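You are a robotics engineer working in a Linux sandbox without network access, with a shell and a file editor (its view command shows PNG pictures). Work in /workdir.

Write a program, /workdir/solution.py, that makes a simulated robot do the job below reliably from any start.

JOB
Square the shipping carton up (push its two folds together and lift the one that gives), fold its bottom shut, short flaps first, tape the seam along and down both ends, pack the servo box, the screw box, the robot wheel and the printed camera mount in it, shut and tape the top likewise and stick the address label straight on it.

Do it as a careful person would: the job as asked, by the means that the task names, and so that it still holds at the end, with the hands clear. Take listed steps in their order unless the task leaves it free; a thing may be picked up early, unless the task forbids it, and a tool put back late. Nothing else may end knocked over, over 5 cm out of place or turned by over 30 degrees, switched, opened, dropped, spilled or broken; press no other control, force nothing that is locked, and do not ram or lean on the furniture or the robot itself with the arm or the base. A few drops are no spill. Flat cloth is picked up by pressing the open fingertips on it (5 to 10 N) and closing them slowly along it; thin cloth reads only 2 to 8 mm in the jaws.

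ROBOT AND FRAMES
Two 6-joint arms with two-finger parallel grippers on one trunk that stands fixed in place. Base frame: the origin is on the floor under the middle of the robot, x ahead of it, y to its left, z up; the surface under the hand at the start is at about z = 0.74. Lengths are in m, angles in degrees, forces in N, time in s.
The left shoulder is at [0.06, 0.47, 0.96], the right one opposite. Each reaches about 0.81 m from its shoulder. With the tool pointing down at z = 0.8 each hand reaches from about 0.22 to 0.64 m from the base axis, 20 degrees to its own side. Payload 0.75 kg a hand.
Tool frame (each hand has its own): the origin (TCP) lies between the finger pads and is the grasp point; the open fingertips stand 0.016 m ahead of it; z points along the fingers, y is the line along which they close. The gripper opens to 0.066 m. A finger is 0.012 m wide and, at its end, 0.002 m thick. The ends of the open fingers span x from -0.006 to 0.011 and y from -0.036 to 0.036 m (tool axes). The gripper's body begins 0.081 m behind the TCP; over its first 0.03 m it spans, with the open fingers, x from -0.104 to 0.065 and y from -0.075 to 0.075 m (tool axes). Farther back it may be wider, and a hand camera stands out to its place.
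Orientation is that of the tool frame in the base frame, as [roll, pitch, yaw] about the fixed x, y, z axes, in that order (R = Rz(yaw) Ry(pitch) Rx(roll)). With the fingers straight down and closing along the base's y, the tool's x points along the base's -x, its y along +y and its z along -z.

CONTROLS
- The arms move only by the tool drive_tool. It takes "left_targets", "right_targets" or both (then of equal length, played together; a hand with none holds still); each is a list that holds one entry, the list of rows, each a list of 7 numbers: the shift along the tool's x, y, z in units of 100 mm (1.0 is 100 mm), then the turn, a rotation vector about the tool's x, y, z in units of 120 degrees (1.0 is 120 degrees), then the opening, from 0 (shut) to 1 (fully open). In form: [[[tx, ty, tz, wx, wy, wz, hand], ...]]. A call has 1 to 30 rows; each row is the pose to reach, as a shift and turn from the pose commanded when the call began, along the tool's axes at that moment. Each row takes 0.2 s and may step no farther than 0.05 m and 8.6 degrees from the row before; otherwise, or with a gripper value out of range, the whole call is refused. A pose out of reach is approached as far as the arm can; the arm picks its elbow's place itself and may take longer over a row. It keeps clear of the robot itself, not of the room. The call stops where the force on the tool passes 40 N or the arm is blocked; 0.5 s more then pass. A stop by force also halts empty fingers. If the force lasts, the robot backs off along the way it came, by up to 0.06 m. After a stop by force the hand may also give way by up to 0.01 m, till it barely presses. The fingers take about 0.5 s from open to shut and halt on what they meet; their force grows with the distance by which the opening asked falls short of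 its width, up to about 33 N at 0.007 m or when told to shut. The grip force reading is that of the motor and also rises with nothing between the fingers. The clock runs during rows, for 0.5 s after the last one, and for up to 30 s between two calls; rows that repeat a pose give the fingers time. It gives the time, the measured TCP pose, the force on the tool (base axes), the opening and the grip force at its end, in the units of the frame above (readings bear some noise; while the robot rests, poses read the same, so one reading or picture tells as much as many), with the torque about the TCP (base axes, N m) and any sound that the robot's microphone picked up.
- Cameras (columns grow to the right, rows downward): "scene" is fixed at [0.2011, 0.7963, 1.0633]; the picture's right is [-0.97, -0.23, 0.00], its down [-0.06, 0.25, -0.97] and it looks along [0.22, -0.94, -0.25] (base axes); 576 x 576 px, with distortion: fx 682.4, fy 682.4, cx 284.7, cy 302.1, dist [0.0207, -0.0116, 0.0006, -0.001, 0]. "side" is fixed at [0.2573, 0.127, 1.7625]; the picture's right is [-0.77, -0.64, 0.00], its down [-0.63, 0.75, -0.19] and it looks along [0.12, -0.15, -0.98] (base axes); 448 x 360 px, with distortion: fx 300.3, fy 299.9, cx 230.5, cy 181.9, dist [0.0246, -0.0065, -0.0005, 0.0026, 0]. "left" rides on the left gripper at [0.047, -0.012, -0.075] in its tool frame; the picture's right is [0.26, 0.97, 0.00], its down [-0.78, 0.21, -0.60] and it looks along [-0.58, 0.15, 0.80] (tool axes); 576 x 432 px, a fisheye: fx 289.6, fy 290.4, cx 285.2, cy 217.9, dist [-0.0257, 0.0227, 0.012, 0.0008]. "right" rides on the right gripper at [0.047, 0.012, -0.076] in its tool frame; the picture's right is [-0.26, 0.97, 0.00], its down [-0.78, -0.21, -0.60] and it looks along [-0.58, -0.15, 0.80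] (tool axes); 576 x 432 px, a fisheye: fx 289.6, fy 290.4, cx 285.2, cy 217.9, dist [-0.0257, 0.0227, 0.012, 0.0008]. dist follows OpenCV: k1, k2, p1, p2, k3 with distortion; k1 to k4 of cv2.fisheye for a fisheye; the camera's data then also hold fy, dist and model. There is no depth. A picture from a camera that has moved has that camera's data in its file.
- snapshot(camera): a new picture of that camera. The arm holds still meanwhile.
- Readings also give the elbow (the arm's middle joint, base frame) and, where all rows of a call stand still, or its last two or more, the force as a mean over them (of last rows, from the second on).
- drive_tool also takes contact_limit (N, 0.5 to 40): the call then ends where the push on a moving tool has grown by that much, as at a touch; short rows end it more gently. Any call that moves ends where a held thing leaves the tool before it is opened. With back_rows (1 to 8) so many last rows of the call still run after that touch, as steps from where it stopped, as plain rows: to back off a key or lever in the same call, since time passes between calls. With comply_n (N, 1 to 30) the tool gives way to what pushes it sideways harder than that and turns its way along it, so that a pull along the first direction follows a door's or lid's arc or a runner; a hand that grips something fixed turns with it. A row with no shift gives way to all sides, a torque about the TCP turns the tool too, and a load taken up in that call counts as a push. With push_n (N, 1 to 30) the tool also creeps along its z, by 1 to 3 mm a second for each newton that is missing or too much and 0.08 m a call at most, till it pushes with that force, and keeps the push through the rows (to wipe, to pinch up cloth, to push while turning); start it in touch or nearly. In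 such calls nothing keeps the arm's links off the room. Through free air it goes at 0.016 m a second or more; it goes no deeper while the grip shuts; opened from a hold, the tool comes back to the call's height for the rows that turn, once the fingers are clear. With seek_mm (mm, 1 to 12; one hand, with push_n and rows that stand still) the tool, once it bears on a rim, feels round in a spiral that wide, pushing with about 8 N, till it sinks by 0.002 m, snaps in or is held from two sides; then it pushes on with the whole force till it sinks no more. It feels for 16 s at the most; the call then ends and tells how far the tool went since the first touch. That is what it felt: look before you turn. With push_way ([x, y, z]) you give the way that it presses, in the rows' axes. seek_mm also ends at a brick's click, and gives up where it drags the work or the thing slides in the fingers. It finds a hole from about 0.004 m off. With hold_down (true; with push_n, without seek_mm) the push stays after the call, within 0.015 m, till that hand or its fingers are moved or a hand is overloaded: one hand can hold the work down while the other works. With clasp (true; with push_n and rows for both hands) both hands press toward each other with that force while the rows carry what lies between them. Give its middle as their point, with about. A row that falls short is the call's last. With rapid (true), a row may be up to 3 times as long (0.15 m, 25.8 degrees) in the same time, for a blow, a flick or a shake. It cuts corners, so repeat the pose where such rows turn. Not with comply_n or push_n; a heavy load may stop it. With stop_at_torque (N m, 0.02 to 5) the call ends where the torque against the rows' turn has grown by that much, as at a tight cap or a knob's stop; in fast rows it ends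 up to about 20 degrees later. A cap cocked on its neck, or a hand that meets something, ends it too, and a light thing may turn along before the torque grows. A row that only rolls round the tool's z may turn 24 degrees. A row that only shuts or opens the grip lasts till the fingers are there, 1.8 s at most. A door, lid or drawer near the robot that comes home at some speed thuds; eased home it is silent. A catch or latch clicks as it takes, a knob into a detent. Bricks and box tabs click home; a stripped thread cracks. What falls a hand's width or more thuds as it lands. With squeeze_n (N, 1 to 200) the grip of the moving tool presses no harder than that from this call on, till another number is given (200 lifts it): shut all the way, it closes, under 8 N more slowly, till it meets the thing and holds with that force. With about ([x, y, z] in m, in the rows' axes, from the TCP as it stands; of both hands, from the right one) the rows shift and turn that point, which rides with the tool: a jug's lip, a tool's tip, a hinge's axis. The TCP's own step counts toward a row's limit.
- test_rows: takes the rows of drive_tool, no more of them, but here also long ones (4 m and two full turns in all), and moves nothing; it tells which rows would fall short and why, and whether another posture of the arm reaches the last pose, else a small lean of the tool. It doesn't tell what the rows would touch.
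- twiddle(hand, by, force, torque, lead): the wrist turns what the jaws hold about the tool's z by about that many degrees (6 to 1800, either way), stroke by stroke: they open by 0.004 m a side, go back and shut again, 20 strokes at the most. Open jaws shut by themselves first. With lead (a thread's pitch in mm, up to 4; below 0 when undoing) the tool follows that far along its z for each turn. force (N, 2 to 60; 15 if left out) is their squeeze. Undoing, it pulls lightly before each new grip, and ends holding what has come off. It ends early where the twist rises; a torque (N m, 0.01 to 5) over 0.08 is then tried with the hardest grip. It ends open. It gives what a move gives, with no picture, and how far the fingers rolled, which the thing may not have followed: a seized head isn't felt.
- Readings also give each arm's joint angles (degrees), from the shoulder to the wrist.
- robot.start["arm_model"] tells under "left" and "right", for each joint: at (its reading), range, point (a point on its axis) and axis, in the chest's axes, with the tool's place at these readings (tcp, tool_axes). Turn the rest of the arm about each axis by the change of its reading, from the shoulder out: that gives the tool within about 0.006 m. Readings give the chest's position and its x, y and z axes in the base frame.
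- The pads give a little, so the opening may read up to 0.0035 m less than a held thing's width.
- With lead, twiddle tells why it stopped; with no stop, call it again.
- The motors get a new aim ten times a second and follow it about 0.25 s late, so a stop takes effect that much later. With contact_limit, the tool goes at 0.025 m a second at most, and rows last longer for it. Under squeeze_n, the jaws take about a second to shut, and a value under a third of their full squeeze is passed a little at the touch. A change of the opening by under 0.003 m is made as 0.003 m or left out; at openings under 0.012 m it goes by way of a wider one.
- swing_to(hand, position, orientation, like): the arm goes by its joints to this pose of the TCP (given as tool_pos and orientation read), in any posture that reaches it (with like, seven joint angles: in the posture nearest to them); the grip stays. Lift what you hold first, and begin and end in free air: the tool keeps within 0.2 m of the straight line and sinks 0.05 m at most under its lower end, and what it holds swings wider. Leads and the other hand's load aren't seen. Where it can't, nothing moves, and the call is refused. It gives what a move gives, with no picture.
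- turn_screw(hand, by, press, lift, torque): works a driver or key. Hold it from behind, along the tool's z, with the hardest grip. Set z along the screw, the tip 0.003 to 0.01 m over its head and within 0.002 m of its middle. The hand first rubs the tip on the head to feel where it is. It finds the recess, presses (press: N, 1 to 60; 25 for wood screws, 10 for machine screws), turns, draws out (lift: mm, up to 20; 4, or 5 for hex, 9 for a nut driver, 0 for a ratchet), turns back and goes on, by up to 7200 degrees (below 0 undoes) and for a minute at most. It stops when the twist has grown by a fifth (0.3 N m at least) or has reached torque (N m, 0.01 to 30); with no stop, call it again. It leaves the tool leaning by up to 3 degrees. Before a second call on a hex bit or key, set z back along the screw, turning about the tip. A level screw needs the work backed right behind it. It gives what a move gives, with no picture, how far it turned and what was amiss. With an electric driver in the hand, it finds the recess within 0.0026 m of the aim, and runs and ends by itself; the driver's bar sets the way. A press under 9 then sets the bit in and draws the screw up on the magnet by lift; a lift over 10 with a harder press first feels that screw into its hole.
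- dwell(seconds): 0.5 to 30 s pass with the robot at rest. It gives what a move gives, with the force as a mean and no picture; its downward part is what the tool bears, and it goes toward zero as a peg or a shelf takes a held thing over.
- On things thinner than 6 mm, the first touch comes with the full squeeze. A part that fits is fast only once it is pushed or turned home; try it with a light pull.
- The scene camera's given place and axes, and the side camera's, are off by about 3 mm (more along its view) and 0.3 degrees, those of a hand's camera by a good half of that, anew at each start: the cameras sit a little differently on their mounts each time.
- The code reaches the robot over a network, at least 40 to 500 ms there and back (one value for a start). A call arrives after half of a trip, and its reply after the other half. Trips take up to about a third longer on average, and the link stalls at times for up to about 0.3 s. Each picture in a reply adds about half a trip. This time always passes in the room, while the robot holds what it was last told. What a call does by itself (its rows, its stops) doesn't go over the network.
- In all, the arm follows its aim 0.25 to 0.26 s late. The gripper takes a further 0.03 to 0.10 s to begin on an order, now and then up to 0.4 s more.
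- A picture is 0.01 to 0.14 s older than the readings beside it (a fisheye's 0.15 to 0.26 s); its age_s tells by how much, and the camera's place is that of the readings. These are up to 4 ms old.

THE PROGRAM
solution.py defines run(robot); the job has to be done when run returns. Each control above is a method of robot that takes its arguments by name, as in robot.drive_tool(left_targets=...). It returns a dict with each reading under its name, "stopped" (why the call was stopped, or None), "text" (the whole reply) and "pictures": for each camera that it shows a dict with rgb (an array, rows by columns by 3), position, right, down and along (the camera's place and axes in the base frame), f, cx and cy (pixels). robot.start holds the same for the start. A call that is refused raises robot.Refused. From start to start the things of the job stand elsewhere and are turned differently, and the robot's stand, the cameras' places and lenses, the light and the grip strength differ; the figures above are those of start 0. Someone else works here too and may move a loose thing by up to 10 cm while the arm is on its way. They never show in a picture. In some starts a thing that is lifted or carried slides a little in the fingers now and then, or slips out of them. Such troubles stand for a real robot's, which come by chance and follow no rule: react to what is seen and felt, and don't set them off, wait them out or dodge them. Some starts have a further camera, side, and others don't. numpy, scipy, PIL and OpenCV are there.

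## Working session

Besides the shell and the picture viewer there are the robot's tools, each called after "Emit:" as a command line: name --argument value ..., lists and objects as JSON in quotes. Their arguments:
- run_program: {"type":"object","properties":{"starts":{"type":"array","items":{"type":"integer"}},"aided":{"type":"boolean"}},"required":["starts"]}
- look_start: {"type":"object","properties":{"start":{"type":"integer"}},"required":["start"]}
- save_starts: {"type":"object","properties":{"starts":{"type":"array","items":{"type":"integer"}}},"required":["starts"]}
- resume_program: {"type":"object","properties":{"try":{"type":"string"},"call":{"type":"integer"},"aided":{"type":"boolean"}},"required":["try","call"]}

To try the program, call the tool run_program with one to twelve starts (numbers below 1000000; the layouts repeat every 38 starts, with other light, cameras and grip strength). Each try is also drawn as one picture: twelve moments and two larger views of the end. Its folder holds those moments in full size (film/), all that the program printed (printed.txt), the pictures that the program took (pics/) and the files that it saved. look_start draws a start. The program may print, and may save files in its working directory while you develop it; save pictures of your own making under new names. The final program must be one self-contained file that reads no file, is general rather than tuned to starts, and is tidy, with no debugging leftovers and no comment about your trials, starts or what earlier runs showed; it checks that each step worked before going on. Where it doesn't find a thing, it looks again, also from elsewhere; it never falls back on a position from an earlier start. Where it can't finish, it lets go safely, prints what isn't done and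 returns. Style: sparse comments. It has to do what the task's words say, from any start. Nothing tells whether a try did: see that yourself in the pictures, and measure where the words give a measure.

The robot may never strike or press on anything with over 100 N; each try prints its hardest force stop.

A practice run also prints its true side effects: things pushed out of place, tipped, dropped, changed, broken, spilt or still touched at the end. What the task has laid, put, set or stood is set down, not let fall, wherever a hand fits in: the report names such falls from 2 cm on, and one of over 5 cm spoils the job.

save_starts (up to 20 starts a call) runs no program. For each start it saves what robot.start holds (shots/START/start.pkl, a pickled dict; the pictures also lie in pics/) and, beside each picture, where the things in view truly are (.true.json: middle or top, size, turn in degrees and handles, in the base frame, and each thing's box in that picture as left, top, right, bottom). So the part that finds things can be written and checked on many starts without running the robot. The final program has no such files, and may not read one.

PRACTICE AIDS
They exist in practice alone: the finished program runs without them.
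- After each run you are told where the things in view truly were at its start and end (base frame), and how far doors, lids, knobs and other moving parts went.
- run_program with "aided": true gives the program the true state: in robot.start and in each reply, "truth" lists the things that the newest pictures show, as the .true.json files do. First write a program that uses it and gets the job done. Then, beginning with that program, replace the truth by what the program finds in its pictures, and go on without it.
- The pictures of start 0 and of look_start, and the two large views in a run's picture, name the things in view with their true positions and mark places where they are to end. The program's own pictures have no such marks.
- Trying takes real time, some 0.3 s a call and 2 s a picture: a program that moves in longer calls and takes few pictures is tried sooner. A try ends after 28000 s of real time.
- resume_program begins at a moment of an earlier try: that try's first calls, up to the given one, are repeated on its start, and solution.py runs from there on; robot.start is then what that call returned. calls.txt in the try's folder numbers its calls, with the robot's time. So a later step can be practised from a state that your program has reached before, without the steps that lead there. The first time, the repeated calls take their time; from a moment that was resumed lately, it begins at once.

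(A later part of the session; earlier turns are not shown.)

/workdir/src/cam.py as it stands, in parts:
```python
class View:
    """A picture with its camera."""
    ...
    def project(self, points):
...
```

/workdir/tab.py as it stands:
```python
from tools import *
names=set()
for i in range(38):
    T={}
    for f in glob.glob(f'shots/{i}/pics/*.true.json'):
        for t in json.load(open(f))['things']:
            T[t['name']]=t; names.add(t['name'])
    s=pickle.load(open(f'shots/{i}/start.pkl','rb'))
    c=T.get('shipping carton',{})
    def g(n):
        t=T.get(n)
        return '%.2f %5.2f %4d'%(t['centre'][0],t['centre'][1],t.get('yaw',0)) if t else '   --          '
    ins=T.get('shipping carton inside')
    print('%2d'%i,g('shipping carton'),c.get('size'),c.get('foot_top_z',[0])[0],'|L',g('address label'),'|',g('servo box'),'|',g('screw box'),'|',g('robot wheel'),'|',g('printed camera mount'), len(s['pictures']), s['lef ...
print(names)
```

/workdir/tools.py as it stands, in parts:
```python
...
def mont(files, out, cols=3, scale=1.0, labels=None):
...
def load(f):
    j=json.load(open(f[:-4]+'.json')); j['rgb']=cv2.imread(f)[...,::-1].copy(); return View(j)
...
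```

```bash
cd /workdir; cat exp/util.py; cat tools.py chk.py
```

```text
def goto(A, h, p, R, quiet=True):
    sols = [q for q in inverse(h, p, R) if margin(q) > 0]
    if not sols:
        print('no ik', p, inverse(h, p, R)); return False
    q = min(sols, key=lambda q: np.abs(q - A.joints(h)).sum())
    try:
        r = A.swing(h, p, R, q)
        if not quiet or extra(r): show(A, 'swing', r, [h])
    except A.robot.Refused as e:
        print('refused', e); return False
    return True


def settle(A, n=1, **goals):
    for _ in range(n):
        r = A.move(**{h: [(A.cmd[h][0] + p - A.pose(h)[0], R @ A.pose(h)[1].T @ A.cmd[h][1])] for h, (p, R) in goals.items()})
    return r


def slant(d, elev):
    return unit(d) * math.cos(math.radians(elev)) - Z * math.sin(math.radians(elev))


def touch_down(A, h, p, R, top=0.02, stepz=0.003, maxd=0.03):
    """lower till the tool stops following; returns commanded z offset at touch"""
    A.move(**{h: [(p + top * Z, R)]})
    z = A.pose(h)[0][2]
    d = top
    while d > top - maxd - 0.01:
        d -= stepz
        A.move(**{h: [(p + d * Z, R)]})
        lag = A.cmd[h][0][2] - A.pose(h)[0][2]
        if lag < -0.001:
            break
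    return A.pose(h)[0][2]


ROLLER = vec(0.141, -0.05, 0)


def gunR(d, phi):
    a = -(d * math.cos(math.radians(phi)) + Z * math.sin(math.radians(phi))); c = np.cross(Z, d)
    return np.column_stack([a, np.cross(c, a), c])


def gun_state(A, Tp, TR, tag=''):
    g = truth(A).get('red tape gun')
    p, R = A.pose('right')
    G = R @ TR.T; o = p - G @ Tp
    lag = (A.cmd['right'][0] + A.cmd['right'][1] @ TR.T @ (ROLLER - Tp)) - (o + G @ ROLLER)
    s = '%s t=%.0f roller %s lag %s F %s gap %.4f' % (tag, A.last['time_s'], (o + G @ ROLLER).round(3), (lag * 1000).round(0), A.force('right'), A.gap('right'))
    if g:
        s += ' true-est centre %s handle %s' % (((np.array(g['centre']) - o) * 1000).round(0), ((np.array(g['handles'][0]) - o - G @ vec(-0.094, -0.018, 0)) * 1000).round(0))
    print(s, [e for e in extra(A.last) if 'stops so far' not in e])


def gun_in_tool(A):
    g = truth(A).get('red tape gun')
    if not g:
        return None
    p, R = A.pose('right')
    c = R.T @ (np.array(g['centre']) - p); h = R.T @ (np.array(g['handles'][0]) - p)
    ang = math.degrees(math.atan2(c[0] - h[0], c[2] - h[2]))
    roll = math.degrees(math.asin((c[1] - h[1]) / np.linalg.norm(c - h))) - 10.85
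    return 'h %s pitch %.1f roll %.1f' % ((h * 1000).round(0), ang, roll)


def cam_in_tool(h):
    s = SIDE[h]
    return vec(0.047, -0.012 * s, -0.075), Rot.from_matrix(np.column_stack([[0.26 * s, 0.97, 0], [-0.78, 0.21 * s, -0.6], [-0.58, 0.15 * s, 0.8]])).as_matrix()


def aim(h, eye, target, up=Z, above=12):
    """tool pose with the camera at eye and target `above` degrees over the picture's middle"""
    o, C = cam_in_tool(h)
    along = unit(target - eye)
    W = frame(along, y=-up)
    W = turn(W[:, 0], -above) @ W
    R = W @ C.T
    return eye - R @ o, R


def st(A, tag, r=None):
    p, R = A.pose('right')
    ro = p + R @ vec(0, -0.032, 0.226)
    c = truth(A).get('shipping carton')
    print(tag, 't=%.0f' % A.last['time_s'], 'ro', ro.round(3), 'lag', ((A.cmd['right'][0] - p) * 1000).round(0), 'F', A.force('right').round(0), 'dR %.1f' % angle_between(R, A.cmd['right'][1]), gun_in_tool(A), c and c['centre'], [e for e in extra(A.last) if 'stops so far' not in e] or '')


RO = vec(0, -0.032, 0.226)


def inline(u, phi):
    """tool axes for the in-line gun: travel u, handle phi over the travel direction"""
    z = -(u * math.cos(math.radians(phi)) + Z * math.sin(math.radians(phi)))
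    return frame(z, x=np.cross(u, Z))


def world_pitch(A, u):
    g = truth(A).get('red tape gun')
    d = unit(np.array(g['centre']) - np.array(g['handles'][0]))
    return math.degrees(math.asin(d @ np.cross(Z, u)))


def tube(A):
    T = truth(A)
    c = T['shipping carton']
    u = heading(c['yaw']); p = np.array(c['centre']); p[2] = 0.743
    th = T['left wall']['now'] if 'left wall' in T else 180 - T['back wall']['now']
    return p, u, th


def corner(p, u, th, out=0.003):
    t = math.radians(th)
    return p + (0.105 + 0.15 * math.cos(t) + out) * u + (0.15 * math.sin(t) + out) * Z


PIV = {'left bottom flap': (-0.105, -0.05, 0), 'right bottom flap': (0.105, -0.05, 0), 'front bottom flap': (0, -0.05, -0.0765), 'back bottom flap': (0, -0.05, 0.0765),
       'left top flap': (-0.105, 0.05, 0), 'right top flap': (0.105, 0.05, 0), 'front top flap': (0, 0.05, -0.0765), 'back top flap': (0, 0.05, 0.0765)}


def box_pose(A, cams=()):
    """centre and axes (left->right, bottom->top, front->back)"""
    T = truth(A, cams)
    L = [np.array(PIV[k], float) for k in PIV if k in T]; P = [np.array(T[k]['pivot']) for k in PIV if k in T]
    if 'shipping carton' in T:
        L.append(vec(0, 0, -0.0765)); P.append(np.array(T['shipping carton']['centre']))
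    for k, l in (('left wall', (-0.1065, 0, 0)), ('right wall', (0.1065, 0, 0)), ('back wall', (0, 0, 0.0765))):
        if k in T:
            L.append(vec(*l)); P.append(np.array(T[k]['centre']))
    L = np.array(L); P = np.array(P)
    R = Rot.align_vectors(P - P.mean(0), L - L.mean(0))[0].as_matrix()
    return P.mean(0) - R @ L.mean(0), R


def box_state(A, tag='', cams=()):
    c, R = box_pose(A, cams)
    T = truth(A)
    print(tag, 't=%.0f box' % A.last['time_s'], c.round(3), 'u %.1f/%.1f' % (bearing(R[:, 0]), math.degrees(math.asin(R[2, 0]))), 'up %.1f' % math.degrees(math.atan2(R[2, 1], R[2, 2])),
          ' '.join('%s=%.0f' % (''.join(w[0] for w in k.split()), t['now']) for k, t in sorted(T.items()) if 'now' in t and abs(t['now']) > 1.5))
    return c, R


def brief(A, r=None, hands=('left', 'right')):
    print('    ', ' '.join('%s lag %s F %s' % (h[0], ((A.cmd[h][0] - A.pose(h)[0]) * 1000).round(0), A.force(h).round(0)) for h in hands), [e for e in extra(r or A.last) if 'stops so far' not in e] or '')


def clasp_pose(h, c, u, az, e, out=0.0):
    """hand on the end wall of a box whose grip centre is c; az: lean direction from up towards the far side"""
    w = np.cross(Z, u)
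    n = Z * math.cos(math.radians(az)) + w * math.sin(math.radians(az))
    d = u * SIDE[h]
    R = frame(d * math.cos(math.radians(e)) - n * math.sin(math.radians(e)), x=-n)
    return c - d * (0.108 + out) - R @ vec(-0.006, 0, 0.016), R


def posture(h, poses):
    best = (-1e9, None)
    for q0 in inverse(h, *poses[0][:2]):
        q, m = q0, margin(q0)
        for pose in poses[1:]:
            q = follow(h, q, *pose[:2])
            if q is None:
                m = -999; break
            m = min(m, margin(q))
        if m > best[0]:
            best = (m, q0)
    return best


def swing_for(A, h, poses):
    m, q = posture(h, poses)
    print('swing', h, 'margin %.0f' % m, None if q is None else q.round(0))
    try:
        A.swing(h, *poses[0][:2], q)
    except A.robot.Refused as e:
        print('refused', e); raise


def tube_axes(u, tip):
    """box axes (left->right, bottom->top, front->back) tipped from lying (0) to bottom-up (90)"""
    return turn(u, -tip) @ np.column_stack([u, np.cross(Z, u), Z])


def stand_pose(c_xy, u, tip, e0, lift=0.0):
    R = tube_axes(u, tip)
    t = math.radians(tip)
    c = vec(c_xy[0], c_xy[1], 0.74 + 0.078 * math.cos(t) + 0.125 * math.sin(t) + lift)
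    G = frame(slant(Y, e0), x=-Z)
    return c + R @ vec(0.1065, -0.113, 0.0), R @ G


def tip_pose(tip, d, elev, flip=False):
    R = frame(slant(d, elev), x=(Z if flip else -Z) - unit(d) * (1e-3 if not flip else -1e-3))
    return tip - R[:, 2] * 0.016, R


def both_state(A, tag):
    T = truth(A); c, R = box_pose(A)
    print(tag, 't=%.0f box' % A.last['time_s'], c.round(3), 'u %.1f' % bearing(R[:, 0]), 'tilt %.1f' % math.degrees(math.acos(min(1, abs(R[2, 1])))),
          ' '.join('%s=%.0f' % (''.join(w[0] for w in k.split()), t['now']) for k, t in sorted(T.items()) if 'now' in t and abs(t['now']) > 1.5 and k not in ('back wall', 'right wall')),
          '|', ' '.join('%s %s' % (h[0], ((A.cmd[h][0] - A.pose(h)[0]) * 1000).round(0)) for h in SIDE), [e for e in extra(A.last) if 'stops so far' not in e] or '')
    return c, R


def track(A, off, gain=0.8, step=0.015, cap=0.045, **goals):
    r = A.move(**{h: [(g[0] + off[h],) + tuple(g[1:])] for h, g in goals.items()}, step=step)
    for h, g in goals.items():
        off[h] = off[h] + gain * (g[0] - A.pose(h)[0])
        n = np.linalg.norm(off[h])
        if n > cap: off[h] *= cap / n
    return r


def give(h, p, F):
    """how far the command must lead for a force F at p"""
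    r = (p - shoulder(h)) * vec(1, 1, 0)
    t = np.cross(Z, r)
    return t * (t @ F) / 88 + unit(r) * (unit(r) @ F) / 1500 + Z * F[2] / 1000


def pick_gun(A):
    goto(A, 'right', vec(0.45, -0.42, 0.98), DOWN)
    T = truth(A, ['right'])
    g = np.array(T['red tape gun']['centre']); G = turn(Z, T['red tape gun']['yaw'])
    TR = frame(slant(X, 75), x=-X); Tp = vec(-0.085, -0.018, 0.0)
    p, R = g + G @ Tp, G @ TR
    A.move(right=[(p + 0.07 * Z, R, 0.7)])
    A.move(right=[(p + 0.003 * Z, R)], step=0.02)
    A.grip('right', 0)
    a = G[:, 0]
    A.move(right=[(p + 0.23 * ((1 - math.cos(math.radians(th))) * a * 0.5 + math.sin(math.radians(th)) * Z) + 0.01 * Z, R) for th in (15, 30, 45, 60, 75)], step=0.02)
    p1 = A.cmd['right'][0] + 0.05 * Z
    A.move(right=[(p1, R), (p1, G @ DOWN)])
    for sq in (20, 12, 8):
        A.grip('right', 0, squeeze_n=sq); A.take(A.robot.dwell(seconds=1))
    A.grip('right', 0, squeeze_n=200); print(gun_in_tool(A), A.last['right_gripper_force'])


def gun_true(A):
    g = truth(A).get('red tape gun')
    c, h = np.array(g['centre']), np.array(g['handles'][0])
    G0 = A.pose('right')[1] @ np.column_stack([Z, Y, -X])
    def res(r):
        G = Rot.from_rotvec(r).as_matrix() @ G0
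        return np.r_[(c + G @ vec(-0.094, -0.018, 0) - h) / 0.0005, wrap(bearing(G[:, 0]) - g['yaw'], 180) * math.hypot(*G[:2, 0]) / 0.4,
                     (math.degrees(math.acos(abs(G[2, 2]))) - g['tilt']) / 0.4, r / 0.15]
    s = min((least_squares(res, r0) for r0 in (vec(0, 0, 0), 0.1 * G0[:, 0], -0.1 * G0[:, 0])), key=lambda s: s.cost)
    G = Rot.from_rotvec(s.x).as_matrix() @ G0
    return c + G @ ROLLER, G


def gun_axes(u, phi):
    return inline(u, phi) @ np.column_stack([Z, Y, -X])


def gun_report(A, tag, top, u):
    ro, G = gun_true(A); B = np.column_stack([u, np.cross(Z, u), Z]); g = B.T @ G
    T = truth(A)
    print(tag, 't=%.0f ro' % A.last['time_s'], ((ro - top) @ B * 1000).round(0), 'phi %.0f lean %.1f skew %.1f' % (math.degrees(math.atan2(-g[2, 0], -g[0, 0])), math.degrees(math.asin(g[2, 2])), math.degrees(math.asin(g[0, 2]))),
          'lag', ((A.cmd['right'][0] - A.pose('right')[0]) @ B * 1000).round(0), 'F', (A.force('right') @ B).round(0), T['shipping carton']['centre'],
          ' '.join('%s=%.0f' % (''.join(w[0] for w in k.split()), t['now']) for k, t in sorted(T.items()) if 'now' in t and abs(t['now']) > 1.5 and 'wall' not in k), [e for e in extra(A.last) if 'stops so far' not in e] or '')


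def gun_servo(A, goal, Gd, step=0.02):
    ro, G = gun_true(A)
    D = Gd @ G.T
    p, R, _ = A.cmd['right']
    return A.move(right=[(goal + D @ (p - ro), D @ R)], step=step)
import cv2, numpy as np, json, pickle, glob, os
def mont(files, out, cols=3, scale=1.0, labels=None):
    ims=[cv2.imread(f) if isinstance(f,str) else f for f in files]
    ims=[cv2.resize(i,None,fx=scale,fy=scale,interpolation=cv2.INTER_CUBIC if scale>1 else cv2.INTER_AREA) if scale!=1 else i.copy() for i in ims]
    h=max(i.shape[0] for i in ims); w=max(i.shape[1] for i in ims)
    rows=(len(ims)+cols-1)//cols
    M=np.zeros((rows*h,cols*w,3),np.uint8)
    for k,i in enumerate(ims):
        if labels: cv2.putText(i,str(labels[k]),(4,16),cv2.FONT_HERSHEY_SIMPLEX,0.5,(0,255,255),1)
        M[(k//cols)*h:(k//cols)*h+i.shape[0],(k%cols)*w:(k%cols)*w+i.shape[1]]=i
    cv2.imwrite(out,M)
exec(open('/workdir/src/kin.py').read()); exec(open('/workdir/src/cam.py').read())
np.set_printoptions(precision=4, suppress=True, linewidth=200)
def load(f):
    j=json.load(open(f[:-4]+'.json')); j['rgb']=cv2.imread(f)[...,::-1].copy(); return View(j)
def topdown(v,c,z,half,res=0.0005,yaw=0,grid=0.02):
    # image up = heading(yaw), left = +90
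    n=int(half/res); a=np.arange(-n,n)*res
    u=heading(yaw); w=heading(yaw+90)
    P=np.array([c[0],c[1],z])-a[:,None,None]*u-a[None,:,None]*w
    im=v.sample(P)[...,::-1].copy()
    if grid:
        for k in range(-int(half/grid),int(half/grid)+1):
            for l in range(-int(half/grid),int(half/grid)+1):
                cv2.circle(im,(int(n+k*grid/res),int(n+l*grid/res)),2 if k*l==0 else 1,(255,255,0),-1)
    return im
def last(pat=''):
    return sorted(glob.glob('/workdir/runs/*'+pat),key=lambda d:(int(os.path.basename(d).split('_')[0]),d))[-1]
def pics(d=None,cams=('',),out='v/a.png',cols=4,scale=0.7,skip0=True,sel=None,crop=None):
    d=d or last()
    f=[x for x in sorted(glob.glob(d+'/pics/*.png')) if any(c in os.path.basename(x) for c in cams) and not(skip0 and os.path.basename(x).startswith('000'))]
    if sel is not None: f=f[sel] if isinstance(sel,slice) else [f[i] for i in sel]
    ims=[cv2.imread(x) for x in f]
    if crop: ims=[i[crop[1]:crop[3],crop[0]:crop[2]] for i in ims]
    mont(ims,out,cols,scale,[os.path.basename(x)[:-4] for x in f]); print(d,len(f))
def zoom(cams=('scene',),crop=(330,250,530,450),scale=2.0,cols=4,g=0.6,d=None,sel=None,out='v/a.png'):
    d=d or last()
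    f=[x for x in sorted(glob.glob(d+'/pics/*.png')) if any(c in os.path.basename(x) for c in cams) and not os.path.basename(x).startswith('000')]
    if sel is not None: f=f[sel] if isinstance(sel,slice) else [f[i] for i in sel]
    ims=[np.clip((cv2.imread(x)[crop[1]:crop[3],crop[0]:crop[2]]/255.)**g*255,0,255).astype(np.uint8) for x in f]
    mont(ims,out,cols,scale,[os.path.basename(x)[:-4] for x in f])
from tools import *
exec(open('/workdir/src/bot.py').read()); DOWN = frame(-Z, x=-X); exec(open('/workdir/exp/util.py').read())
def ik(h,p,R):
    return [(q.round(0),round(margin(q))) for q in inverse(h,p,R)]
```

```bash
cd /workdir; for i in 7 11 13 14 15 17 18 19; do echo "#### e$i"; cat exp/e$i.py; done; ls runs; pip list 2>/dev/null
```

```text
#### e7


def run(robot):
    A = Arms(robot)
    goto(A, 'right', vec(0.45, -0.42, 0.92), DOWN)
    T = truth(A, ['right'])
    g = np.array(T['red tape gun']['centre']); G = turn(Z, T['red tape gun']['yaw'])
    TR = frame(slant(X, 75), x=-X); Tp = vec(-0.085, -0.018, 0.0)
    p, R = g + G @ Tp, G @ TR
    A.move(right=[(p + 0.07 * Z, R, 0.7)])
    A.move(right=[(p + 0.003 * Z, R)], step=0.02)
    A.grip('right', 0); print(gun_in_tool(A))
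    a = G[:, 0]
    for th in (15, 30, 45, 60, 75):
        t = math.radians(th)
        A.move(right=[(p + 0.23 * ((1 - math.cos(t)) * a * 0.5 + math.sin(t) * Z) + 0.01 * Z, R)], step=0.02); print(th, gun_in_tool(A), A.gap('right'))
    p1 = A.cmd['right'][0] + 0.05 * Z
    A.move(right=[(p1, R)]); print(gun_in_tool(A)); A.look('right')
    for el in (65, 55):
        A.move(right=[(p1, G @ frame(slant(X, el), x=-X))]); print('el', el, gun_in_tool(A))
    A.move(right=[(p1, G @ DOWN)]); print('down', gun_in_tool(A))
    for sq in (20, 12, 8):
        A.grip('right', 0, squeeze_n=sq); A.take(robot.dwell(seconds=1)); print('sq', sq, gun_in_tool(A), A.gap('right'), A.last['right_gripper_force'])
    A.grip('right', 0, squeeze_n=200); print(gun_in_tool(A), A.last['right_gripper_force'])
    A.move(right=[(vec(0.42, -0.2, 1.04), turn(Z, 13) @ DOWN)], step=0.03); print(gun_in_tool(A)); show(A, '', None, ['right'])
    A.look('right'); A.look('scene')
#### e11


def run(robot):
    A = Arms(robot)
    resume_cmd(A, '017_start1')
    p, u, th = tube(A); w = np.cross(Z, u)
    B = p + 0.105 * u
    pl, RL = A.pose('left'); pr, RR = A.pose('right')
    cl = A.cmd['left'][0].copy(); cr = A.cmd['right'][0].copy()
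    print('rel L', (pl + RL[:, 2] * 0.016 - p) @ np.column_stack([u, w, Z]), 'rel R', (pr + RR[:, 2] * 0.016 - p) @ np.column_stack([u, w, Z]))
    for phi in (5, 10, 18, 26, 34, 42, 50):
        f = math.radians(phi)
        d = 0.21 * (1 - math.cos(f)) * u + 0.21 * math.sin(f) * Z
        r = A.move(left=[(cl + d + 0.006 * u + 0.008 * Z, RL)], right=[(cr - 0.003 * Z, A.cmd['right'][1])], step=0.01)
        show(A, 'phi %d' % phi, r)
        carton_state(A)
        if phi in (18, 50): A.look('scene')
    A.take(robot.dwell(seconds=8)); carton_state(A)
    for phi in (40, 30, 20, 10, 0):
        f = math.radians(phi)
        d = 0.21 * (1 - math.cos(f)) * u + 0.21 * math.sin(f) * Z
        r = A.move(left=[(cl + d - 0.003 * u + 0.008 * Z, RL)], step=0.01)
        print(phi, end=''); carton_state(A)
    A.move(right=[(cr + 0.05 * u + 0.03 * Z,)], left=[(cl - 0.03 * u + 0.04 * Z,)], step=0.01); carton_state(A)
    A.look('scene')
#### e13


def run(robot):
    A = Arms(robot)
    resume_cmd(A, '023_start1')
    c, R = box_state(A, 'start', ['side'])
    a0 = bearing(R[:, 0]); a1 = -80; c1 = vec(0.38, -0.15)
    A.move(left=[(A.cmd['left'][0] + vec(0, 0.05, 0.2), None, 1)], right=[(A.cmd['right'][0] + vec(0, -0.03, 0.05), None, 0.7)])
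    path = [stand_pose(c[:2] * (1 - t) + c1 * t, heading(a0 * (1 - t) + a1 * t), 90 * t, 30) for t in np.linspace(0, 1, 10)]
    p, Rg = path[0]
    w = np.cross(Z, heading(a0))
    pre = p - 0.05 * Rg[:, 2]
    A.move(right=[(A.cmd['right'][0] + vec(-0.05, -0.05, 0.05),)])
    swing_for(A, 'right', [(pre + 0.08 * Z + 0.06 * heading(a0), Rg)] + path)
    A.move(right=[(pre, Rg)]); brief(A); settle(A, right=(pre, Rg)); brief(A)
    off = A.cmd['right'][0] - pre
    A.move(right=[(p + off, Rg)], step=0.02); brief(A); A.look('right')
    A.grip('right', 0); print('gap', A.gap('right')); box_state(A, 'pinched'); A.look('scene')
    for i in range(1, len(path)):
        A.move(right=[(path[i][0] + 0.008 * Z, path[i][1])], step=0.02); brief(A, None, ['right']); box_state(A, 'k%d' % i)
        if i == 5: A.look('scene')
    A.grip('right', 0.6); box_state(A, 'open')
    A.move(right=[(A.cmd['right'][0] - 0.05 * path[-1][1][:, 2],)]); box_state(A, 'free', ['scene', 'side'])
#### e14


def run(robot):
    A = Arms(robot)
    resume_cmd(A, '026_start1')
    c, R = box_state(A, 'start', ['side'])
    u = heading(bearing(R[:, 0])); w = np.cross(Z, u)
    top = vec(c[0], c[1], 0.74 + 0.176)
    def short(h, off, hh, el=50):
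        d = u * SIDE[h]
        return tip_pose(top - d * (0.105 - off) + (hh + 0.008) * Z, d, el)
    way = [(-0.035, 0.05), (0.0, 0.05), (0.025, 0.043), (0.043, 0.022), (0.047, 0.0), (0.043, -0.025), (0.04, -0.035)]
    A.move(left=[(None, None, 0.5)], right=[(A.cmd['right'][0] + 0.03 * Z, None, 0.5)])
    for h in SIDE:
        swing_for(A, h, [short(h, -0.06, 0.11)] + [short(h, *k) for k in way])
    for k in way:
        A.move(**{h: [short(h, *k)] for h in SIDE}, step=0.015); both_state(A, str(k))
    A.look('scene')
    A.take(robot.dwell(seconds=5)); both_state(A, 'held')
    A.move(**{h: [short(h, 0.03, 0.03), short(h, -0.02, 0.11)] for h in SIDE}, step=0.02); both_state(A, 'free')
    c, R = box_pose(A, ['side']); top = vec(c[0], c[1], 0.74 + 0.176); u = heading(bearing(R[:, 0])); w = np.cross(Z, u)
    def long(h, off, hh, el=50):
        d = u * SIDE[h]; s = w * SIDE[h]
        return tip_pose(top - d * 0.018 - s * (0.075 - off) + (hh + 0.008) * Z, d, el) + (0,)
    way = [(-0.045, 0.10), (-0.045, 0.05), (-0.01, 0.05), (0.02, 0.043), (0.04, 0.022), (0.047, 0.0), (0.047, -0.015), (0.047, -0.03)]
    for k in way:
        A.move(**{h: [long(h, *k)] for h in SIDE}, step=0.015); both_state(A, str(k))
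    A.look('scene')
    A.take(robot.dwell(seconds=6)); both_state(A, 'held')
    A.move(**{h: [long(h, 0.03, 0.04), long(h, 0.0, 0.11)] for h in SIDE}, step=0.02); both_state(A, 'free')
    A.look('scene'); A.look('side')
#### e15


def run(robot):
    A = Arms(robot)
    resume_cmd(A, '027_start1')
    A.move(left=[(A.cmd['left'][0] + vec(-0.03, 0.15, 0.03),)])
    for sgn, gaps in ((1, (0.045, 0.03, 0.02, 0.012)), (-1, (0.045, 0.03, 0.02))):
        c, R = box_pose(A, ['side']); top = vec(c[0], c[1], 0.74 + 0.176); u = heading(bearing(R[:, 0])); w = np.cross(Z, u)
        Rg = frame(-Z, x=-w)
        p = top + sgn * u * (0.105 - 0.008)
        if sgn > 0:
            swing_for(A, 'right', [(p + 0.12 * Z, Rg), (p, Rg)])
        A.move(right=[(p + 0.12 * Z, Rg, 1)])
        A.move(right=[(p + (0.016 - 0.022 + 0.004) * Z, Rg)], step=0.02); both_state(A, 'down')
        for g in gaps:
            A.move(right=[(A.cmd['right'][0] * vec(0, 0, 1) + (top + sgn * u * (0.108 - g / 2)) * vec(1, 1, 0), None, g / 0.066)] * 2); both_state(A, 'gap %.3f %.4f grip %.0f' % (g, A.gap('right'), A.last['right_gripper_force']))
        A.look('scene')
        A.take(robot.dwell(seconds=4)); both_state(A, 'held')
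        A.move(right=[(p + A.cmd['right'][0] * vec(0, 0, 1) - p * vec(0, 0, 1), None, 1)] * 2)
        A.move(right=[(p + 0.12 * Z,)], step=0.02); both_state(A, 'free')
    A.look('scene'); A.look('right')
#### e17


def run(robot):
    A = Arms(robot)
    resume_cmd(A, '031_start1')
    c, R = box_pose(A, ['side']); u = heading(bearing(R[:, 0])); w = np.cross(Z, u); top = vec(c[0], c[1], 0.74 + 0.18)
    def long(h, off, hh):
        d = u * SIDE[h]; s = w * SIDE[h]
        return tip_pose(top + d * 0.0 - s * (0.078 - off + 0.035) + hh * Z, d, 45 if h == 'left' else 55) + (1,)
    swing_for(A, 'right', [long('right', -0.03, 0.12), long('right', -0.03, 0.05), long('right', 0.05, 0)])
    off = {h: 0.012 * Z for h in SIDE}
    for k in ((-0.03, 0.10), (-0.03, 0.05), (-0.02, 0.05)):
        track(A, off, step=0.04 if k[1] > 0.06 else 0.02, **{h: long(h, *k) for h in SIDE})
    ff = {h: 0 * Z for h in SIDE}
    for a, r0, tau in ((5, 0.052, 0.15), (18, 0.052, 0.22), (30, 0.05, 0.33), (42, 0.048, 0.42), (55, 0.045, 0.44), (68, 0.042, 0.35), (82, 0.04, 0.4), (92, 0.04, 0.5)):
        t = math.radians(a)
        goals = {h: long(h, r0 * math.sin(t), r0 * math.cos(t)) for h in SIDE}
        for h in SIDE:
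            new = give(h, goals[h][0], tau / r0 * (w * SIDE[h] * math.cos(t) - Z * math.sin(t)))
            off[h] = off[h] + new - ff[h]; ff[h] = new
        track(A, off, gain=0.5, cap=0.06, **goals); both_state(A, 'a %d' % a)
        print('      err', [((A.pose(h)[0] - goals[h][0]) @ np.column_stack([u, w, Z]) * 1000).round(0) for h in SIDE])
    A.look('scene')
    A.take(robot.dwell(seconds=8)); both_state(A, 'held')
    for k in ((0.04, 0.03), (0.025, 0.06), (0.0, 0.10)):
        A.move(step=0.02, **{h: [(long(h, *k)[0] + 0.015 * Z,)] for h in SIDE}); both_state(A, 'free')
    A.move(left=[(A.cmd['left'][0] - 0.1 * u + 0.02 * Z,)], right=[(A.cmd['right'][0] + 0.12 * u + 0.02 * Z,)])
    A.look('scene')
    pick_gun(A)
    c, R = box_pose(A, ['side']); u = heading(bearing(R[:, 0])); w = np.cross(Z, u); top = vec(c[0], c[1], 0.74 + 0.18)
    off = {'left': 0.012 * Z}
    for hh in (0.08, 0.06, 0.04, 0.02, 0.005, -0.002, -0.002):
        goal = tip_pose(top - 0.075 * u + hh * Z, u, 45) + (1,)
        track(A, off, gain=0.7, left=goal); both_state(A, 'straddle %.3f' % hh)
    A.look('scene'); A.look('left')
#### e18


def run(robot):
    A = Arms(robot)
    resume_cmd(A, '033_start1')
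    c, R = box_pose(A, ['side']); u = heading(bearing(R[:, 0])); w = np.cross(Z, u); top = vec(c[0], c[1], 0.919)
    def at(s, hh, phi=55):
        R = inline(u, phi)
        return (top + s * u + (hh + 0.012) * Z - R @ RO, R)
    A.move(right=[(A.cmd['right'][0] + 0.08 * Z,)])
    A.move(right=[at(0.1, 0.08), at(0.0, 0.06)], step=0.03); A.look('left'); gun_report(A, 'over', top, u)
    for hh in (0.04, 0.03, 0.025):
        gun_servo(A, top + hh * Z, gun_axes(u, 55)); gun_report(A, 'servo', top, u)
    A.look('left')
    for k in range(5):
        ro, G = gun_true(A)
        A.move(right=[(A.cmd['right'][0] - 0.01 * Z - w * ((ro - top) @ w) + 0.004 * u,)], step=0.01); gun_report(A, 'down', top, u)
    A.look('left'); A.look('scene')
    for s in range(3):
        A.move(right=[(A.cmd['right'][0] + 0.03 * u,)], step=0.01); gun_report(A, 'on', top, u)
    A.look('left'); A.look('scene')
#### e19


def run(robot):
    A = Arms(robot)
    resume_cmd(A, '041_start1')
    c, R = box_pose(A, ['side']); u = heading(bearing(R[:, 0])); w = np.cross(Z, u); top = vec(c[0], c[1], 0.919)
    def rep(tag):
        ro, G = gun_true(A); B = np.column_stack([u, w, Z]); g = B.T @ G
        print(tag, ((ro - top) @ B * 1000).round(0), 'phi %.0f' % math.degrees(math.atan2(-g[2, 0], -g[0, 0])), 'lag %.0f F %.0f' % ((A.cmd['right'][0] - A.pose('right')[0]) @ u * 1000, A.force('right') @ u), [e for e in extra(A.last) if 'stops so far' not in e] or '')
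        return 'snap' in A.last['text']
    def to(s, hh, phi, off=0, step=0.01):
        gun_servo(A, top + s * u + hh * Z + off * w, gun_axes(u, phi), step); return rep('to')
    def by(ds, dw, dz):
        A.move(right=[(A.cmd['right'][0] + ds * u + dw * w + dz * Z,)], step=0.01); return rep('by')
    for hh, phi in ((-0.04, 44), (-0.04, 52), (-0.04, 62), (-0.08, 44), (-0.08, 50)):
        to(0.14, hh, phi); to(0.132, hh, phi)
        if any(by(-0.007, 0, 0.002) for k in range(4)):
            break
        by(0.02, 0, 0)
    to(0.17, -0.04, 54)
    A.look('scene')
003_start1
005_start1
006_start1
007_start1
008_start1
009_start1
010_start1
011_start1
012_start1
013_start1
014_start1
015_start1
016_start1
017_start1
018_start1
019_start1
020_start1
021_start1
022_start1
023_start1
024_start1
025_start1
026_start1
027_start1
028_start1
029_start1
030_start1
031_start1
032_start1
033_start1
034_start1
035_start1
036_start1
037_start1
038_start1
039_start1
040_start1
041_start1
042_start1
```

```bash
cd /workdir; ls runs/042*; tail -5 runs/042*/calls.txt; tail -30 runs/042*/printed.txt; python3 tab.py | head -50
```

```text
calls.txt
cmds.jsonl
film
film.png
pics
printed.txt
solution.py
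232 281.5 s drive_tool
233 282.4 s drive_tool
234 283.3 s drive_tool
235 285.0 s drive_tool
236 285.1 s snapshot
to [140.   2. -50.] phi 45 lag -3 F 0 
to [138.   2. -42.] phi 45 lag -3 F 5 
by [132.  -0. -39.] phi 45 lag -5 F 6 
by [125.   2. -37.] phi 45 lag -5 F 6 
by [121.   2. -36.] phi 45 lag -8 F 6 
by [123.   6. -37.] phi 46 lag -13 F 8 ['heard: rip']
by [127.  -0. -29.] phi 45 lag -1 F -3 
to [137.  -0. -41.] phi 51 lag -3 F 1 
to [135.   3. -41.] phi 52 lag -4 F 3 
by [130.   3. -41.] phi 53 lag -4 F 3 
by [125.   3. -40.] phi 53 lag -5 F 3 
by [126.   5. -40.] phi 54 lag -10 F 6 ['heard: snap']
to [157.  -2. -31.] phi 53 lag -1 F -3 
 0 0.43 -0.12 -117 [0.21, 0.101, 0.004] 0.74 |L 0.56  0.12  -64 | 0.29  0.13  -13 | 0.41  0.29  156 | 0.39  0.15   16 | 0.40  0.06   89 4 [0.3255, 0.1376]
 1 0.39 -0.04  -77 [0.21, 0.101, 0.004] 0.74 |L 0.59  0.25  -87 | 0.32  0.18 -115 | 0.41  0.18  -37 | 0.42  0.29   68 | 0.33  0.30   37 4 [0.3862, 0.2984]
 2 0.47 -0.22 -112 [0.21, 0.101, 0.004] 0.74 |L 0.53  0.04  -96 | 0.32  0.04 -155 | 0.33  0.22  131 | 0.42  0.04  156 | 0.42  0.13  142 4 [0.347, 0.0552]
 3    --           None 0 |L 0.50  0.29  -86 | 0.30  0.06 -160 | 0.32  0.29  -98 | 0.37  0.18  -68 | 0.44  0.08   93 4 [0.2636, 0.1189]
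 4 0.43  0.00  -92 [0.21, 0.101, 0.004] 0.74 |L 0.56  0.26 -121 | 0.34  0.17    2 | 0.38  0.35   37 | 0.44  0.26  -33 | 0.29  0.36 -155 4 [0.4447, 0.3613]
 5 0.35 -0.10  -63 [0.21, 0.101, 0.004] 0.74 |L 0.51  0.22 -106 | 0.30  0.08  -64 | 0.35  0.17   28 | 0.35  0.27  -15 | 0.50  0.01  105 4 [0.3674, 0.198]
 6 0.46 -0.09  -97 [0.21, 0.101, 0.004] 0.74 |L 0.62  0.15  -77 | 0.33  0.13  110 | 0.42  0.09 -174 | 0.50  0.19   94 | 0.44  0.31   21 4 [0.3272, 0.1327]
 7 0.40 -0.15  -68 [0.21, 0.101, 0.004] 0.74 |L 0.56  0.13  -65 | 0.30  0.04  161 | 0.40  0.14  -20 | 0.41  0.03   21 | 0.56  0.01  -36 4 [0.3375, 0.1033]
 8 0.52 -0.25 -123 [0.21, 0.101, 0.004] 0.74 |L 0.59  0.03  -85 | 0.33 -0.12 -140 | 0.42  0.07 -179 | 0.44 -0.04 -170 | 0.47  0.16 -177 4 [0.345, 0.071]
 9 0.41 -0.14 -111 [0.21, 0.101, 0.004] 0.74 |L 0.56  0.13 -106 | 0.33  0.26 -133 | 0.31  0.12   95 | 0.44  0.05 -105 | 0.45  0.18  -19 4 [0.3144, 0.1616]
10 0.41 -0.23  -90 [0.21, 0.101, 0.004] 0.74 |L 0.54  0.00  -90 | 0.32  0.17   62 | 0.42  0.06  -65 | 0.29  0.07  -43 | 0.49  0.11 -165 4 [0.2829, 0.0537]
11 0.40 -0.09  -68 [0.21, 0.101, 0.004] 0.74 |L 0.58  0.10  -98 | 0.33  0.10  -75 | 0.51  0.15   91 | 0.50  0.28  -98 | 0.43  0.20 -119 4 [0.3669, 0.1995]
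12 0.42 -0.16  -90 [0.21, 0.101, 0.004] 0.74 |L 0.57  0.05  -91 | 0.35  0.07  174 | 0.35 -0.01  -94 | 0.47  0.08  -90 | 0.56  0.15   26 4 [0.3333, 0.1164]
13    --           None 0 |L 0.59  0.05  -90 | 0.34  0.16  112 | 0.36 -0.12 -132 | 0.49  0.04  176 | 0.49  0.20   42 4 [0.3373, 0.1029]
14 0.38 -0.06 -115 [0.21, 0.101, 0.004] 0.74 |L 0.50  0.21  -90 | 0.30  0.13   -3 | 0.38  0.19   91 | 0.34  0.30  148 | 0.42  0.35   35 4 [0.3204, 0.2685]
15 0.41 -0.12  -66 [0.21, 0.101, 0.004] 0.74 |L 0.58  0.15 -109 | 0.34  0.09  -45 | 0.43  0.18   -2 | 0.46  0.08 -142 | 0.55  0.28   28 4 [0.3297, 0.1268]
16 0.39 -0.17 -108 [0.21, 0.101, 0.004] 0.74 |L 0.56  0.12  -79 | 0.35  0.04  -29 | 0.28  0.28  -75 | 0.52 -0.03   78 | 0.39  0.21 -172 4 [0.3309, 0.1216]
17 0.40 -0.25  -68 [0.21, 0.101, 0.004] 0.74 |L 0.62  0.03 -106 | 0.46  0.08 -160 | 0.34  0.14    8 | 0.36  0.03  130 | 0.45  0.17   88 4 [0.3459, 0.0662]
18 0.44 -0.20 -106 [0.21, 0.101, 0.004] 0.74 |L 0.45  0.04  -94 | 0.29 -0.02 -115 | 0.32  0.24  -59 | 0.45  0.19  167 | 0.28  0.16  -17 4 [0.3316, 0.12]
19 0.38 -0.15  -71 [0.21, 0.101, 0.004] 0.74 |L 0.58  0.08  -73 | 0.35  0.28  -16 | 0.46  0.26   38 | 0.39  0.10 -160 | 0.30  0.06  -16 4 [0.2676, 0.1089]
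20 0.42 -0.19  -77 [0.21, 0.101, 0.004] 0.74 |L 0.60  0.02  -78 | 0.46 -0.00   11 | 0.35  0.07   76 | 0.43  0.20   63 | 0.32  0.17   75 4 [0.2847, 0.0408]
21 0.46 -0.20  -91 [0.21, 0.101, 0.004] 0.74 |L 0.54  0.05  -90 | 0.36 -0.00  -91 | 0.40  0.21  101 | 0.38  0.10  -41 | 0.33  0.19  163 4 [0.336, 0.107]
22 0.47 -0.17  -90 [0.21, 0.101, 0.004] 0.74 |L 0.59  0.05  -90 | 0.33 -0.02 -132 | 0.32  0.12  117 | 0.45  0.20  171 | 0.51  0.01 -125 4 [0.3355, 0.1075]
23 0.41 -0.06  -85 [0.21, 0.101, 0.004] 0.74 |L 0.60  0.20 -120 | 0.31  0.12  -74 | 0.32  0.37  169 | 0.47  0.16 -154 | 0.41  0.32 -152 4 [0.3131, 0.1645]
24    --           None 0 |L 0.45 -0.03  -76 | 0.33 -0.04   38 | 0.33  0.07  -88 | 0.44  0.12  111 | 0.37  0.19 -122 4 [0.2849, 0.0431]
25 0.42 -0.05  -69 [0.21, 0.101, 0.004] 0.74 |L 0.63  0.16 -100 | 0.37  0.15  -55 | 0.34  0.32   20 | 0.47  0.19  117 | 0.52  0.28  -62 4 [0.3109, 0.1685]
26    --           None 0 |L 0.64  0.10  -90 | 0.53  0.05  -53 | 0.55  0.25 -133 | 0.41  0.25  141 | 0.45  0.04  105 4 [0.3325, 0.1193]
27 0.40 -0.15 -106 [0.21, 0.101, 0.004] 0.74 |L 0.56  0.07  -73 | 0.31  0.08 -131 | 0.30  0.18  -77 | 0.45  0.09  -56 | 0.39  0.18  148 4 [0.2792, 0.0752]
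28 0.49 -0.22  -81 [0.21, 0.101, 0.004] 0.74 |L 0.56  0.07  -63 | 0.35  0.21  108 | 0.47  0.23 -164 | 0.51 -0.06 -104 | 0.41 -0.01  -66 4 [0.342, 0.0835]
29    --           None 0 |L 0.59  0.09 -108 | 0.34  0.00  -65 | 0.34  0.17  -71 | 0.47  0.05  -75 | 0.53  0.23   23 4 [0.3376, 0.1019]
30 0.41 -0.23  -90 [0.21, 0.101, 0.004] 0.74 |L 0.54  0.00  -90 | 0.30  0.08 -162 | 0.34  0.17 -160 | 0.48  0.14 -137 | 0.40  0.02 -103 4 [0.3388, 0.0976]
31 0.45 -0.12  -67 [0.21, 0.101, 0.004] 0.74 |L 0.57  0.13 -102 | 0.33  0.11   75 | 0.40  0.20  163 | 0.45  0.08  174 | 0.51  0.26   42 4 [0.3774, 0.1779]
32 0.35 -0.19  -81 [0.21, 0.101, 0.004] 0.74 |L 0.51  0.11 -107 | 0.38  0.27  132 | 0.40  0.17 -105 | 0.33 -0.02 -102 | 0.30  0.17 -136 4 [0.3365, 0.1058]
33 0.41 -0.17 -105 [0.21, 0.101, 0.004] 0.74 |L 0.56  0.16 -129 | 0.30  0.01   66 | 0.27  0.10  -92 | 0.43  0.03  -73 | 0.34  0.20  101 4 [0.3425, 0.0823]
34 0.45 -0.08  -82 [0.21, 0.101, 0.004] 0.74 |L 0.55  0.14 -110 | 0.52  0.27   38 | 0.32  0.12  132 | 0.45  0.12  175 | 0.41  0.20  147 4 [0.3239, 0.1396]
35 0.38 -0.15 -100 [0.21, 0.101, 0.004] 0.74 |L 0.59  0.08  -71 | 0.29  0.07   -8 | 0.28  0.29  -15 | 0.40  0.07  -34 | 0.44  0.24  135 4 [0.3262, 0.1348]
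36 0.41 -0.23  -90 [0.21, 0.101, 0.004] 0.74 |L 0.54  0.00  -90 | 0.43  0.16  158 | 0.29  0.16 -179 | 0.58 -0.14  -29 | 0.39 -0.05 -104 4 [0.2875, 0.0192]
37 0.36 -0.12   -5 [0.21, 0.101, 0.004] 0.74 |L 0.55  0.12  -73 | 0.38  0.26  -72 | 0.45  0.08 -142 | 0.32  0.14  136 | 0.49  0.27  -96 4 [0.321, 0.1473]
{'shipping carton left bottom flap', 'shipping carton left wall', 'shipping carton right wall', 'leaflet', 'shipping carton front top flap', 'shipping carton', 'printed camera mount', 'servo box', 'address label', 'screw box', 'shipping carton front bottom flap', 'shipping carton back wall', 'shipping carton back bottom flap', 'shipping carton back top flap', 'shipping carton left top flap', 'robot wheel', 'red tape gun', 'shipping carton inside', 'label feeder', 'shipping carton right bottom flap'}
```

View /workdir/runs/042_start1/film.png

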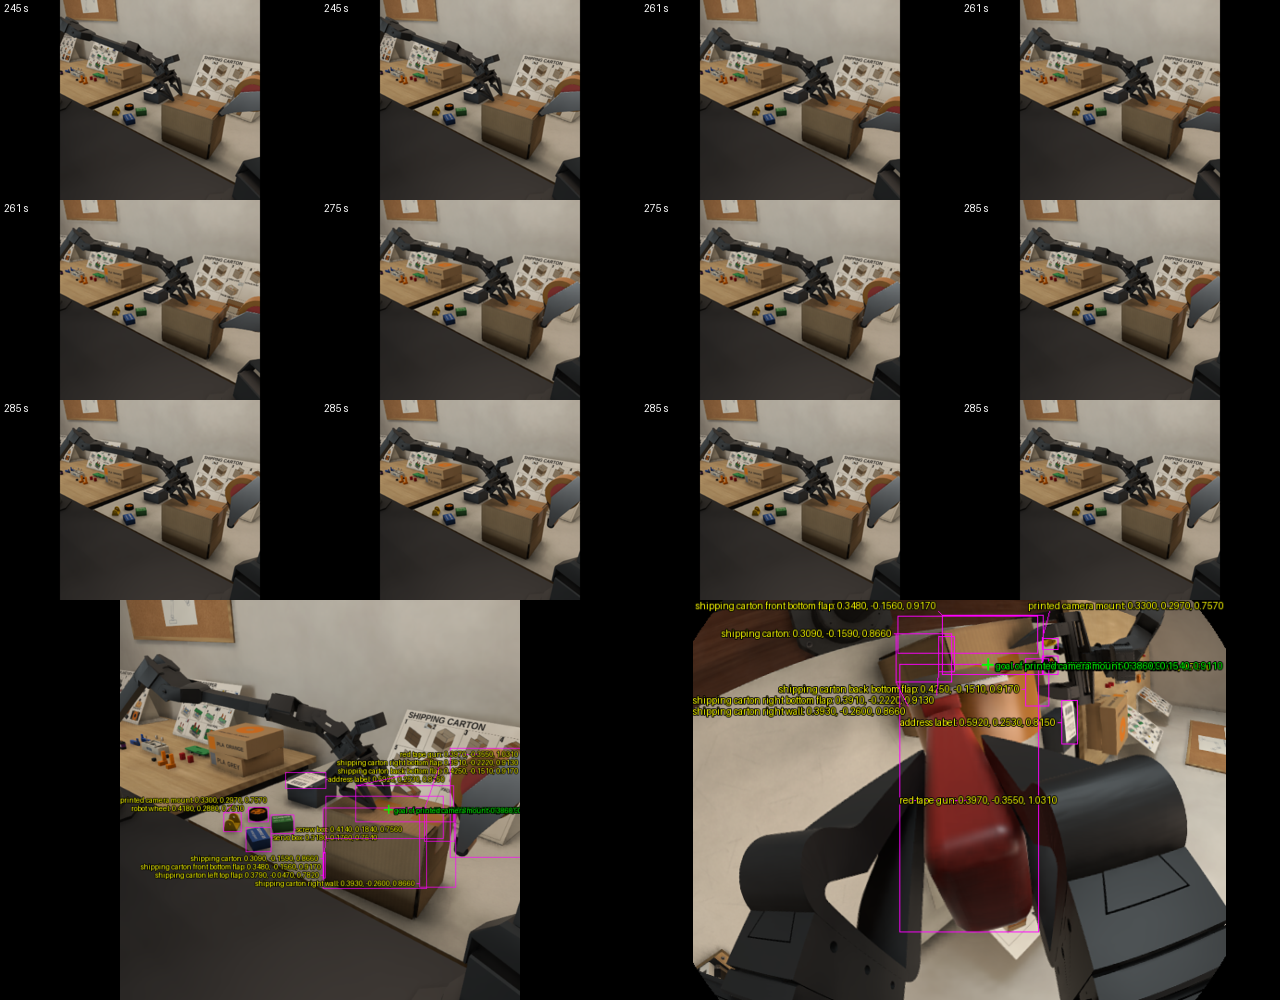

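View /workdir/v/a.png

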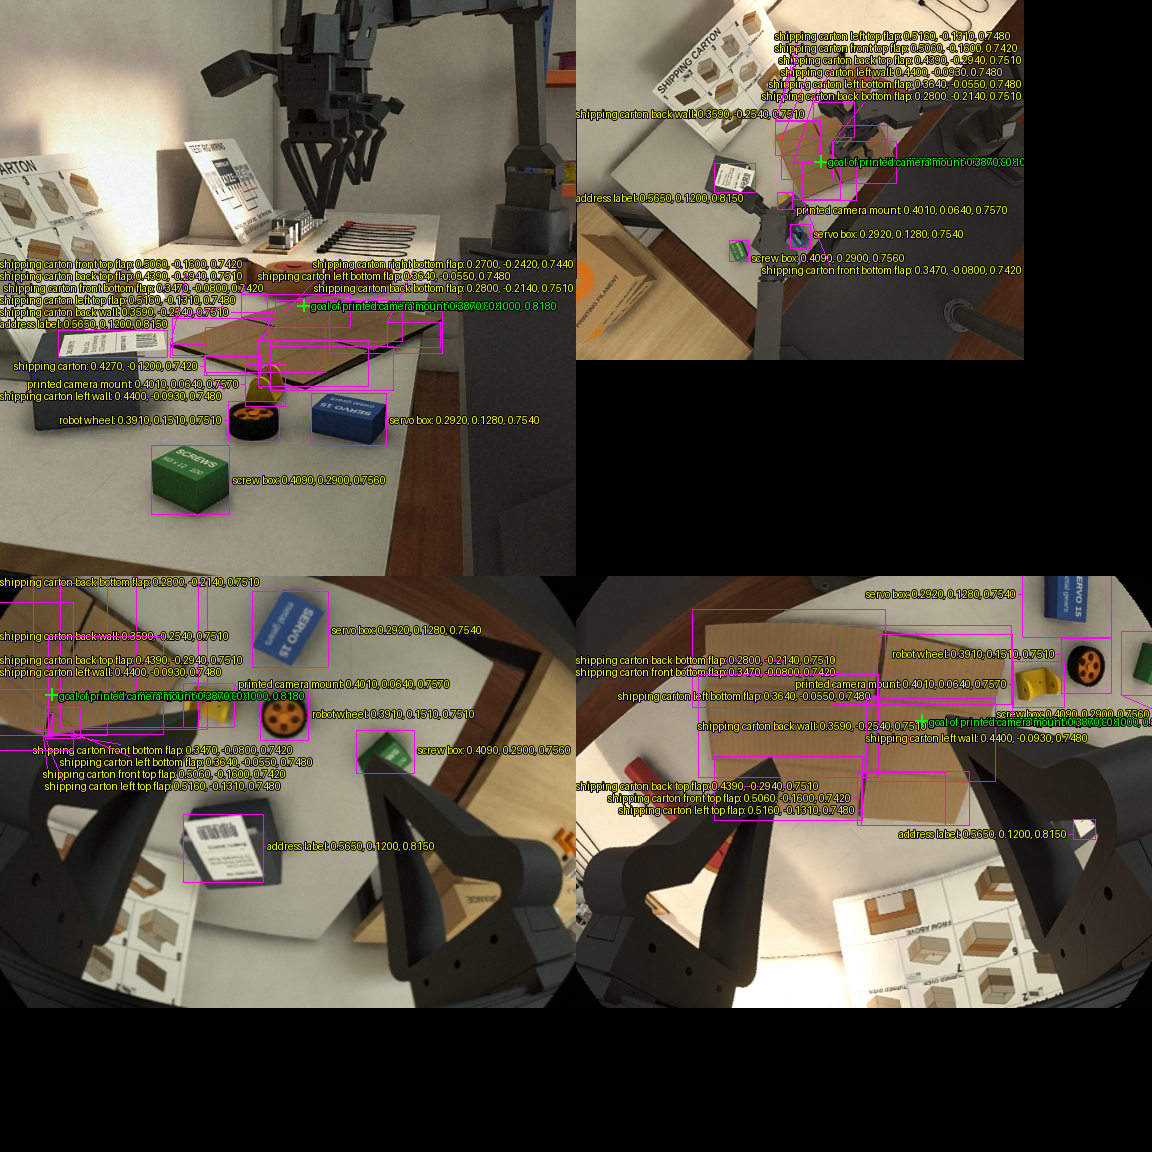

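```bash
cd /workdir; python3 -c "
from tools import *
import pickle
out=[]
for s in (0,4,9,15):
    d=pickle.load(open('shots/%d/start.pkl'%s,'rb'))
    v=View(d['pictures']['scene'])
    p=np.array(d['left_tool_pos']); R=Rot.from_euler('xyz',d['left_orientation'],degrees=True).as_matrix()
    im=np.clip((v.rgb[...,::-1]/255.)**0.55*255,0,255).astype(np.uint8)
    c=v.project(p-R[:,2]*0.08); print(s,v.eye,c)
    S=3
    x0,y0=int(max(0,min(c[0]-110,im.shape[1]-220))),int(max(0,min(c[1]-110,im.shape[0]-220)))
    im=cv2.resize(im[y0:y0+220,x0:x0+220],None,fx=S,fy=S,interpolation=cv2.INTER_CUBIC)
    for q in [(0,0,0),(0,0,0.016),(0,0.075,-0.081),(0,-0.075,-0.081),(-0.104,0,-0.081),(0.065,0,-0.081),(0,0,-0.2)]:
        u=(v.project(p+R@np.array(q))-[x0,y0])*S
        cv2.circle(im,(int(u[0]),int(u[1])),3,(0,255,255),-1)
    out.append(im)
mont(out,'v/a.png',2)
"
```

```text
0 [0.2011 0.7963 1.0633] [317.1408 116.7877]
4 [ 0.2774 -0.7476  1.1597] [259.0359  96.9404]
9 [-0.0935  1.3882  1.4602] [285.3351 161.2303]
15 [ 0.065  -0.8437  1.1358] [138.3751 129.1917]
```

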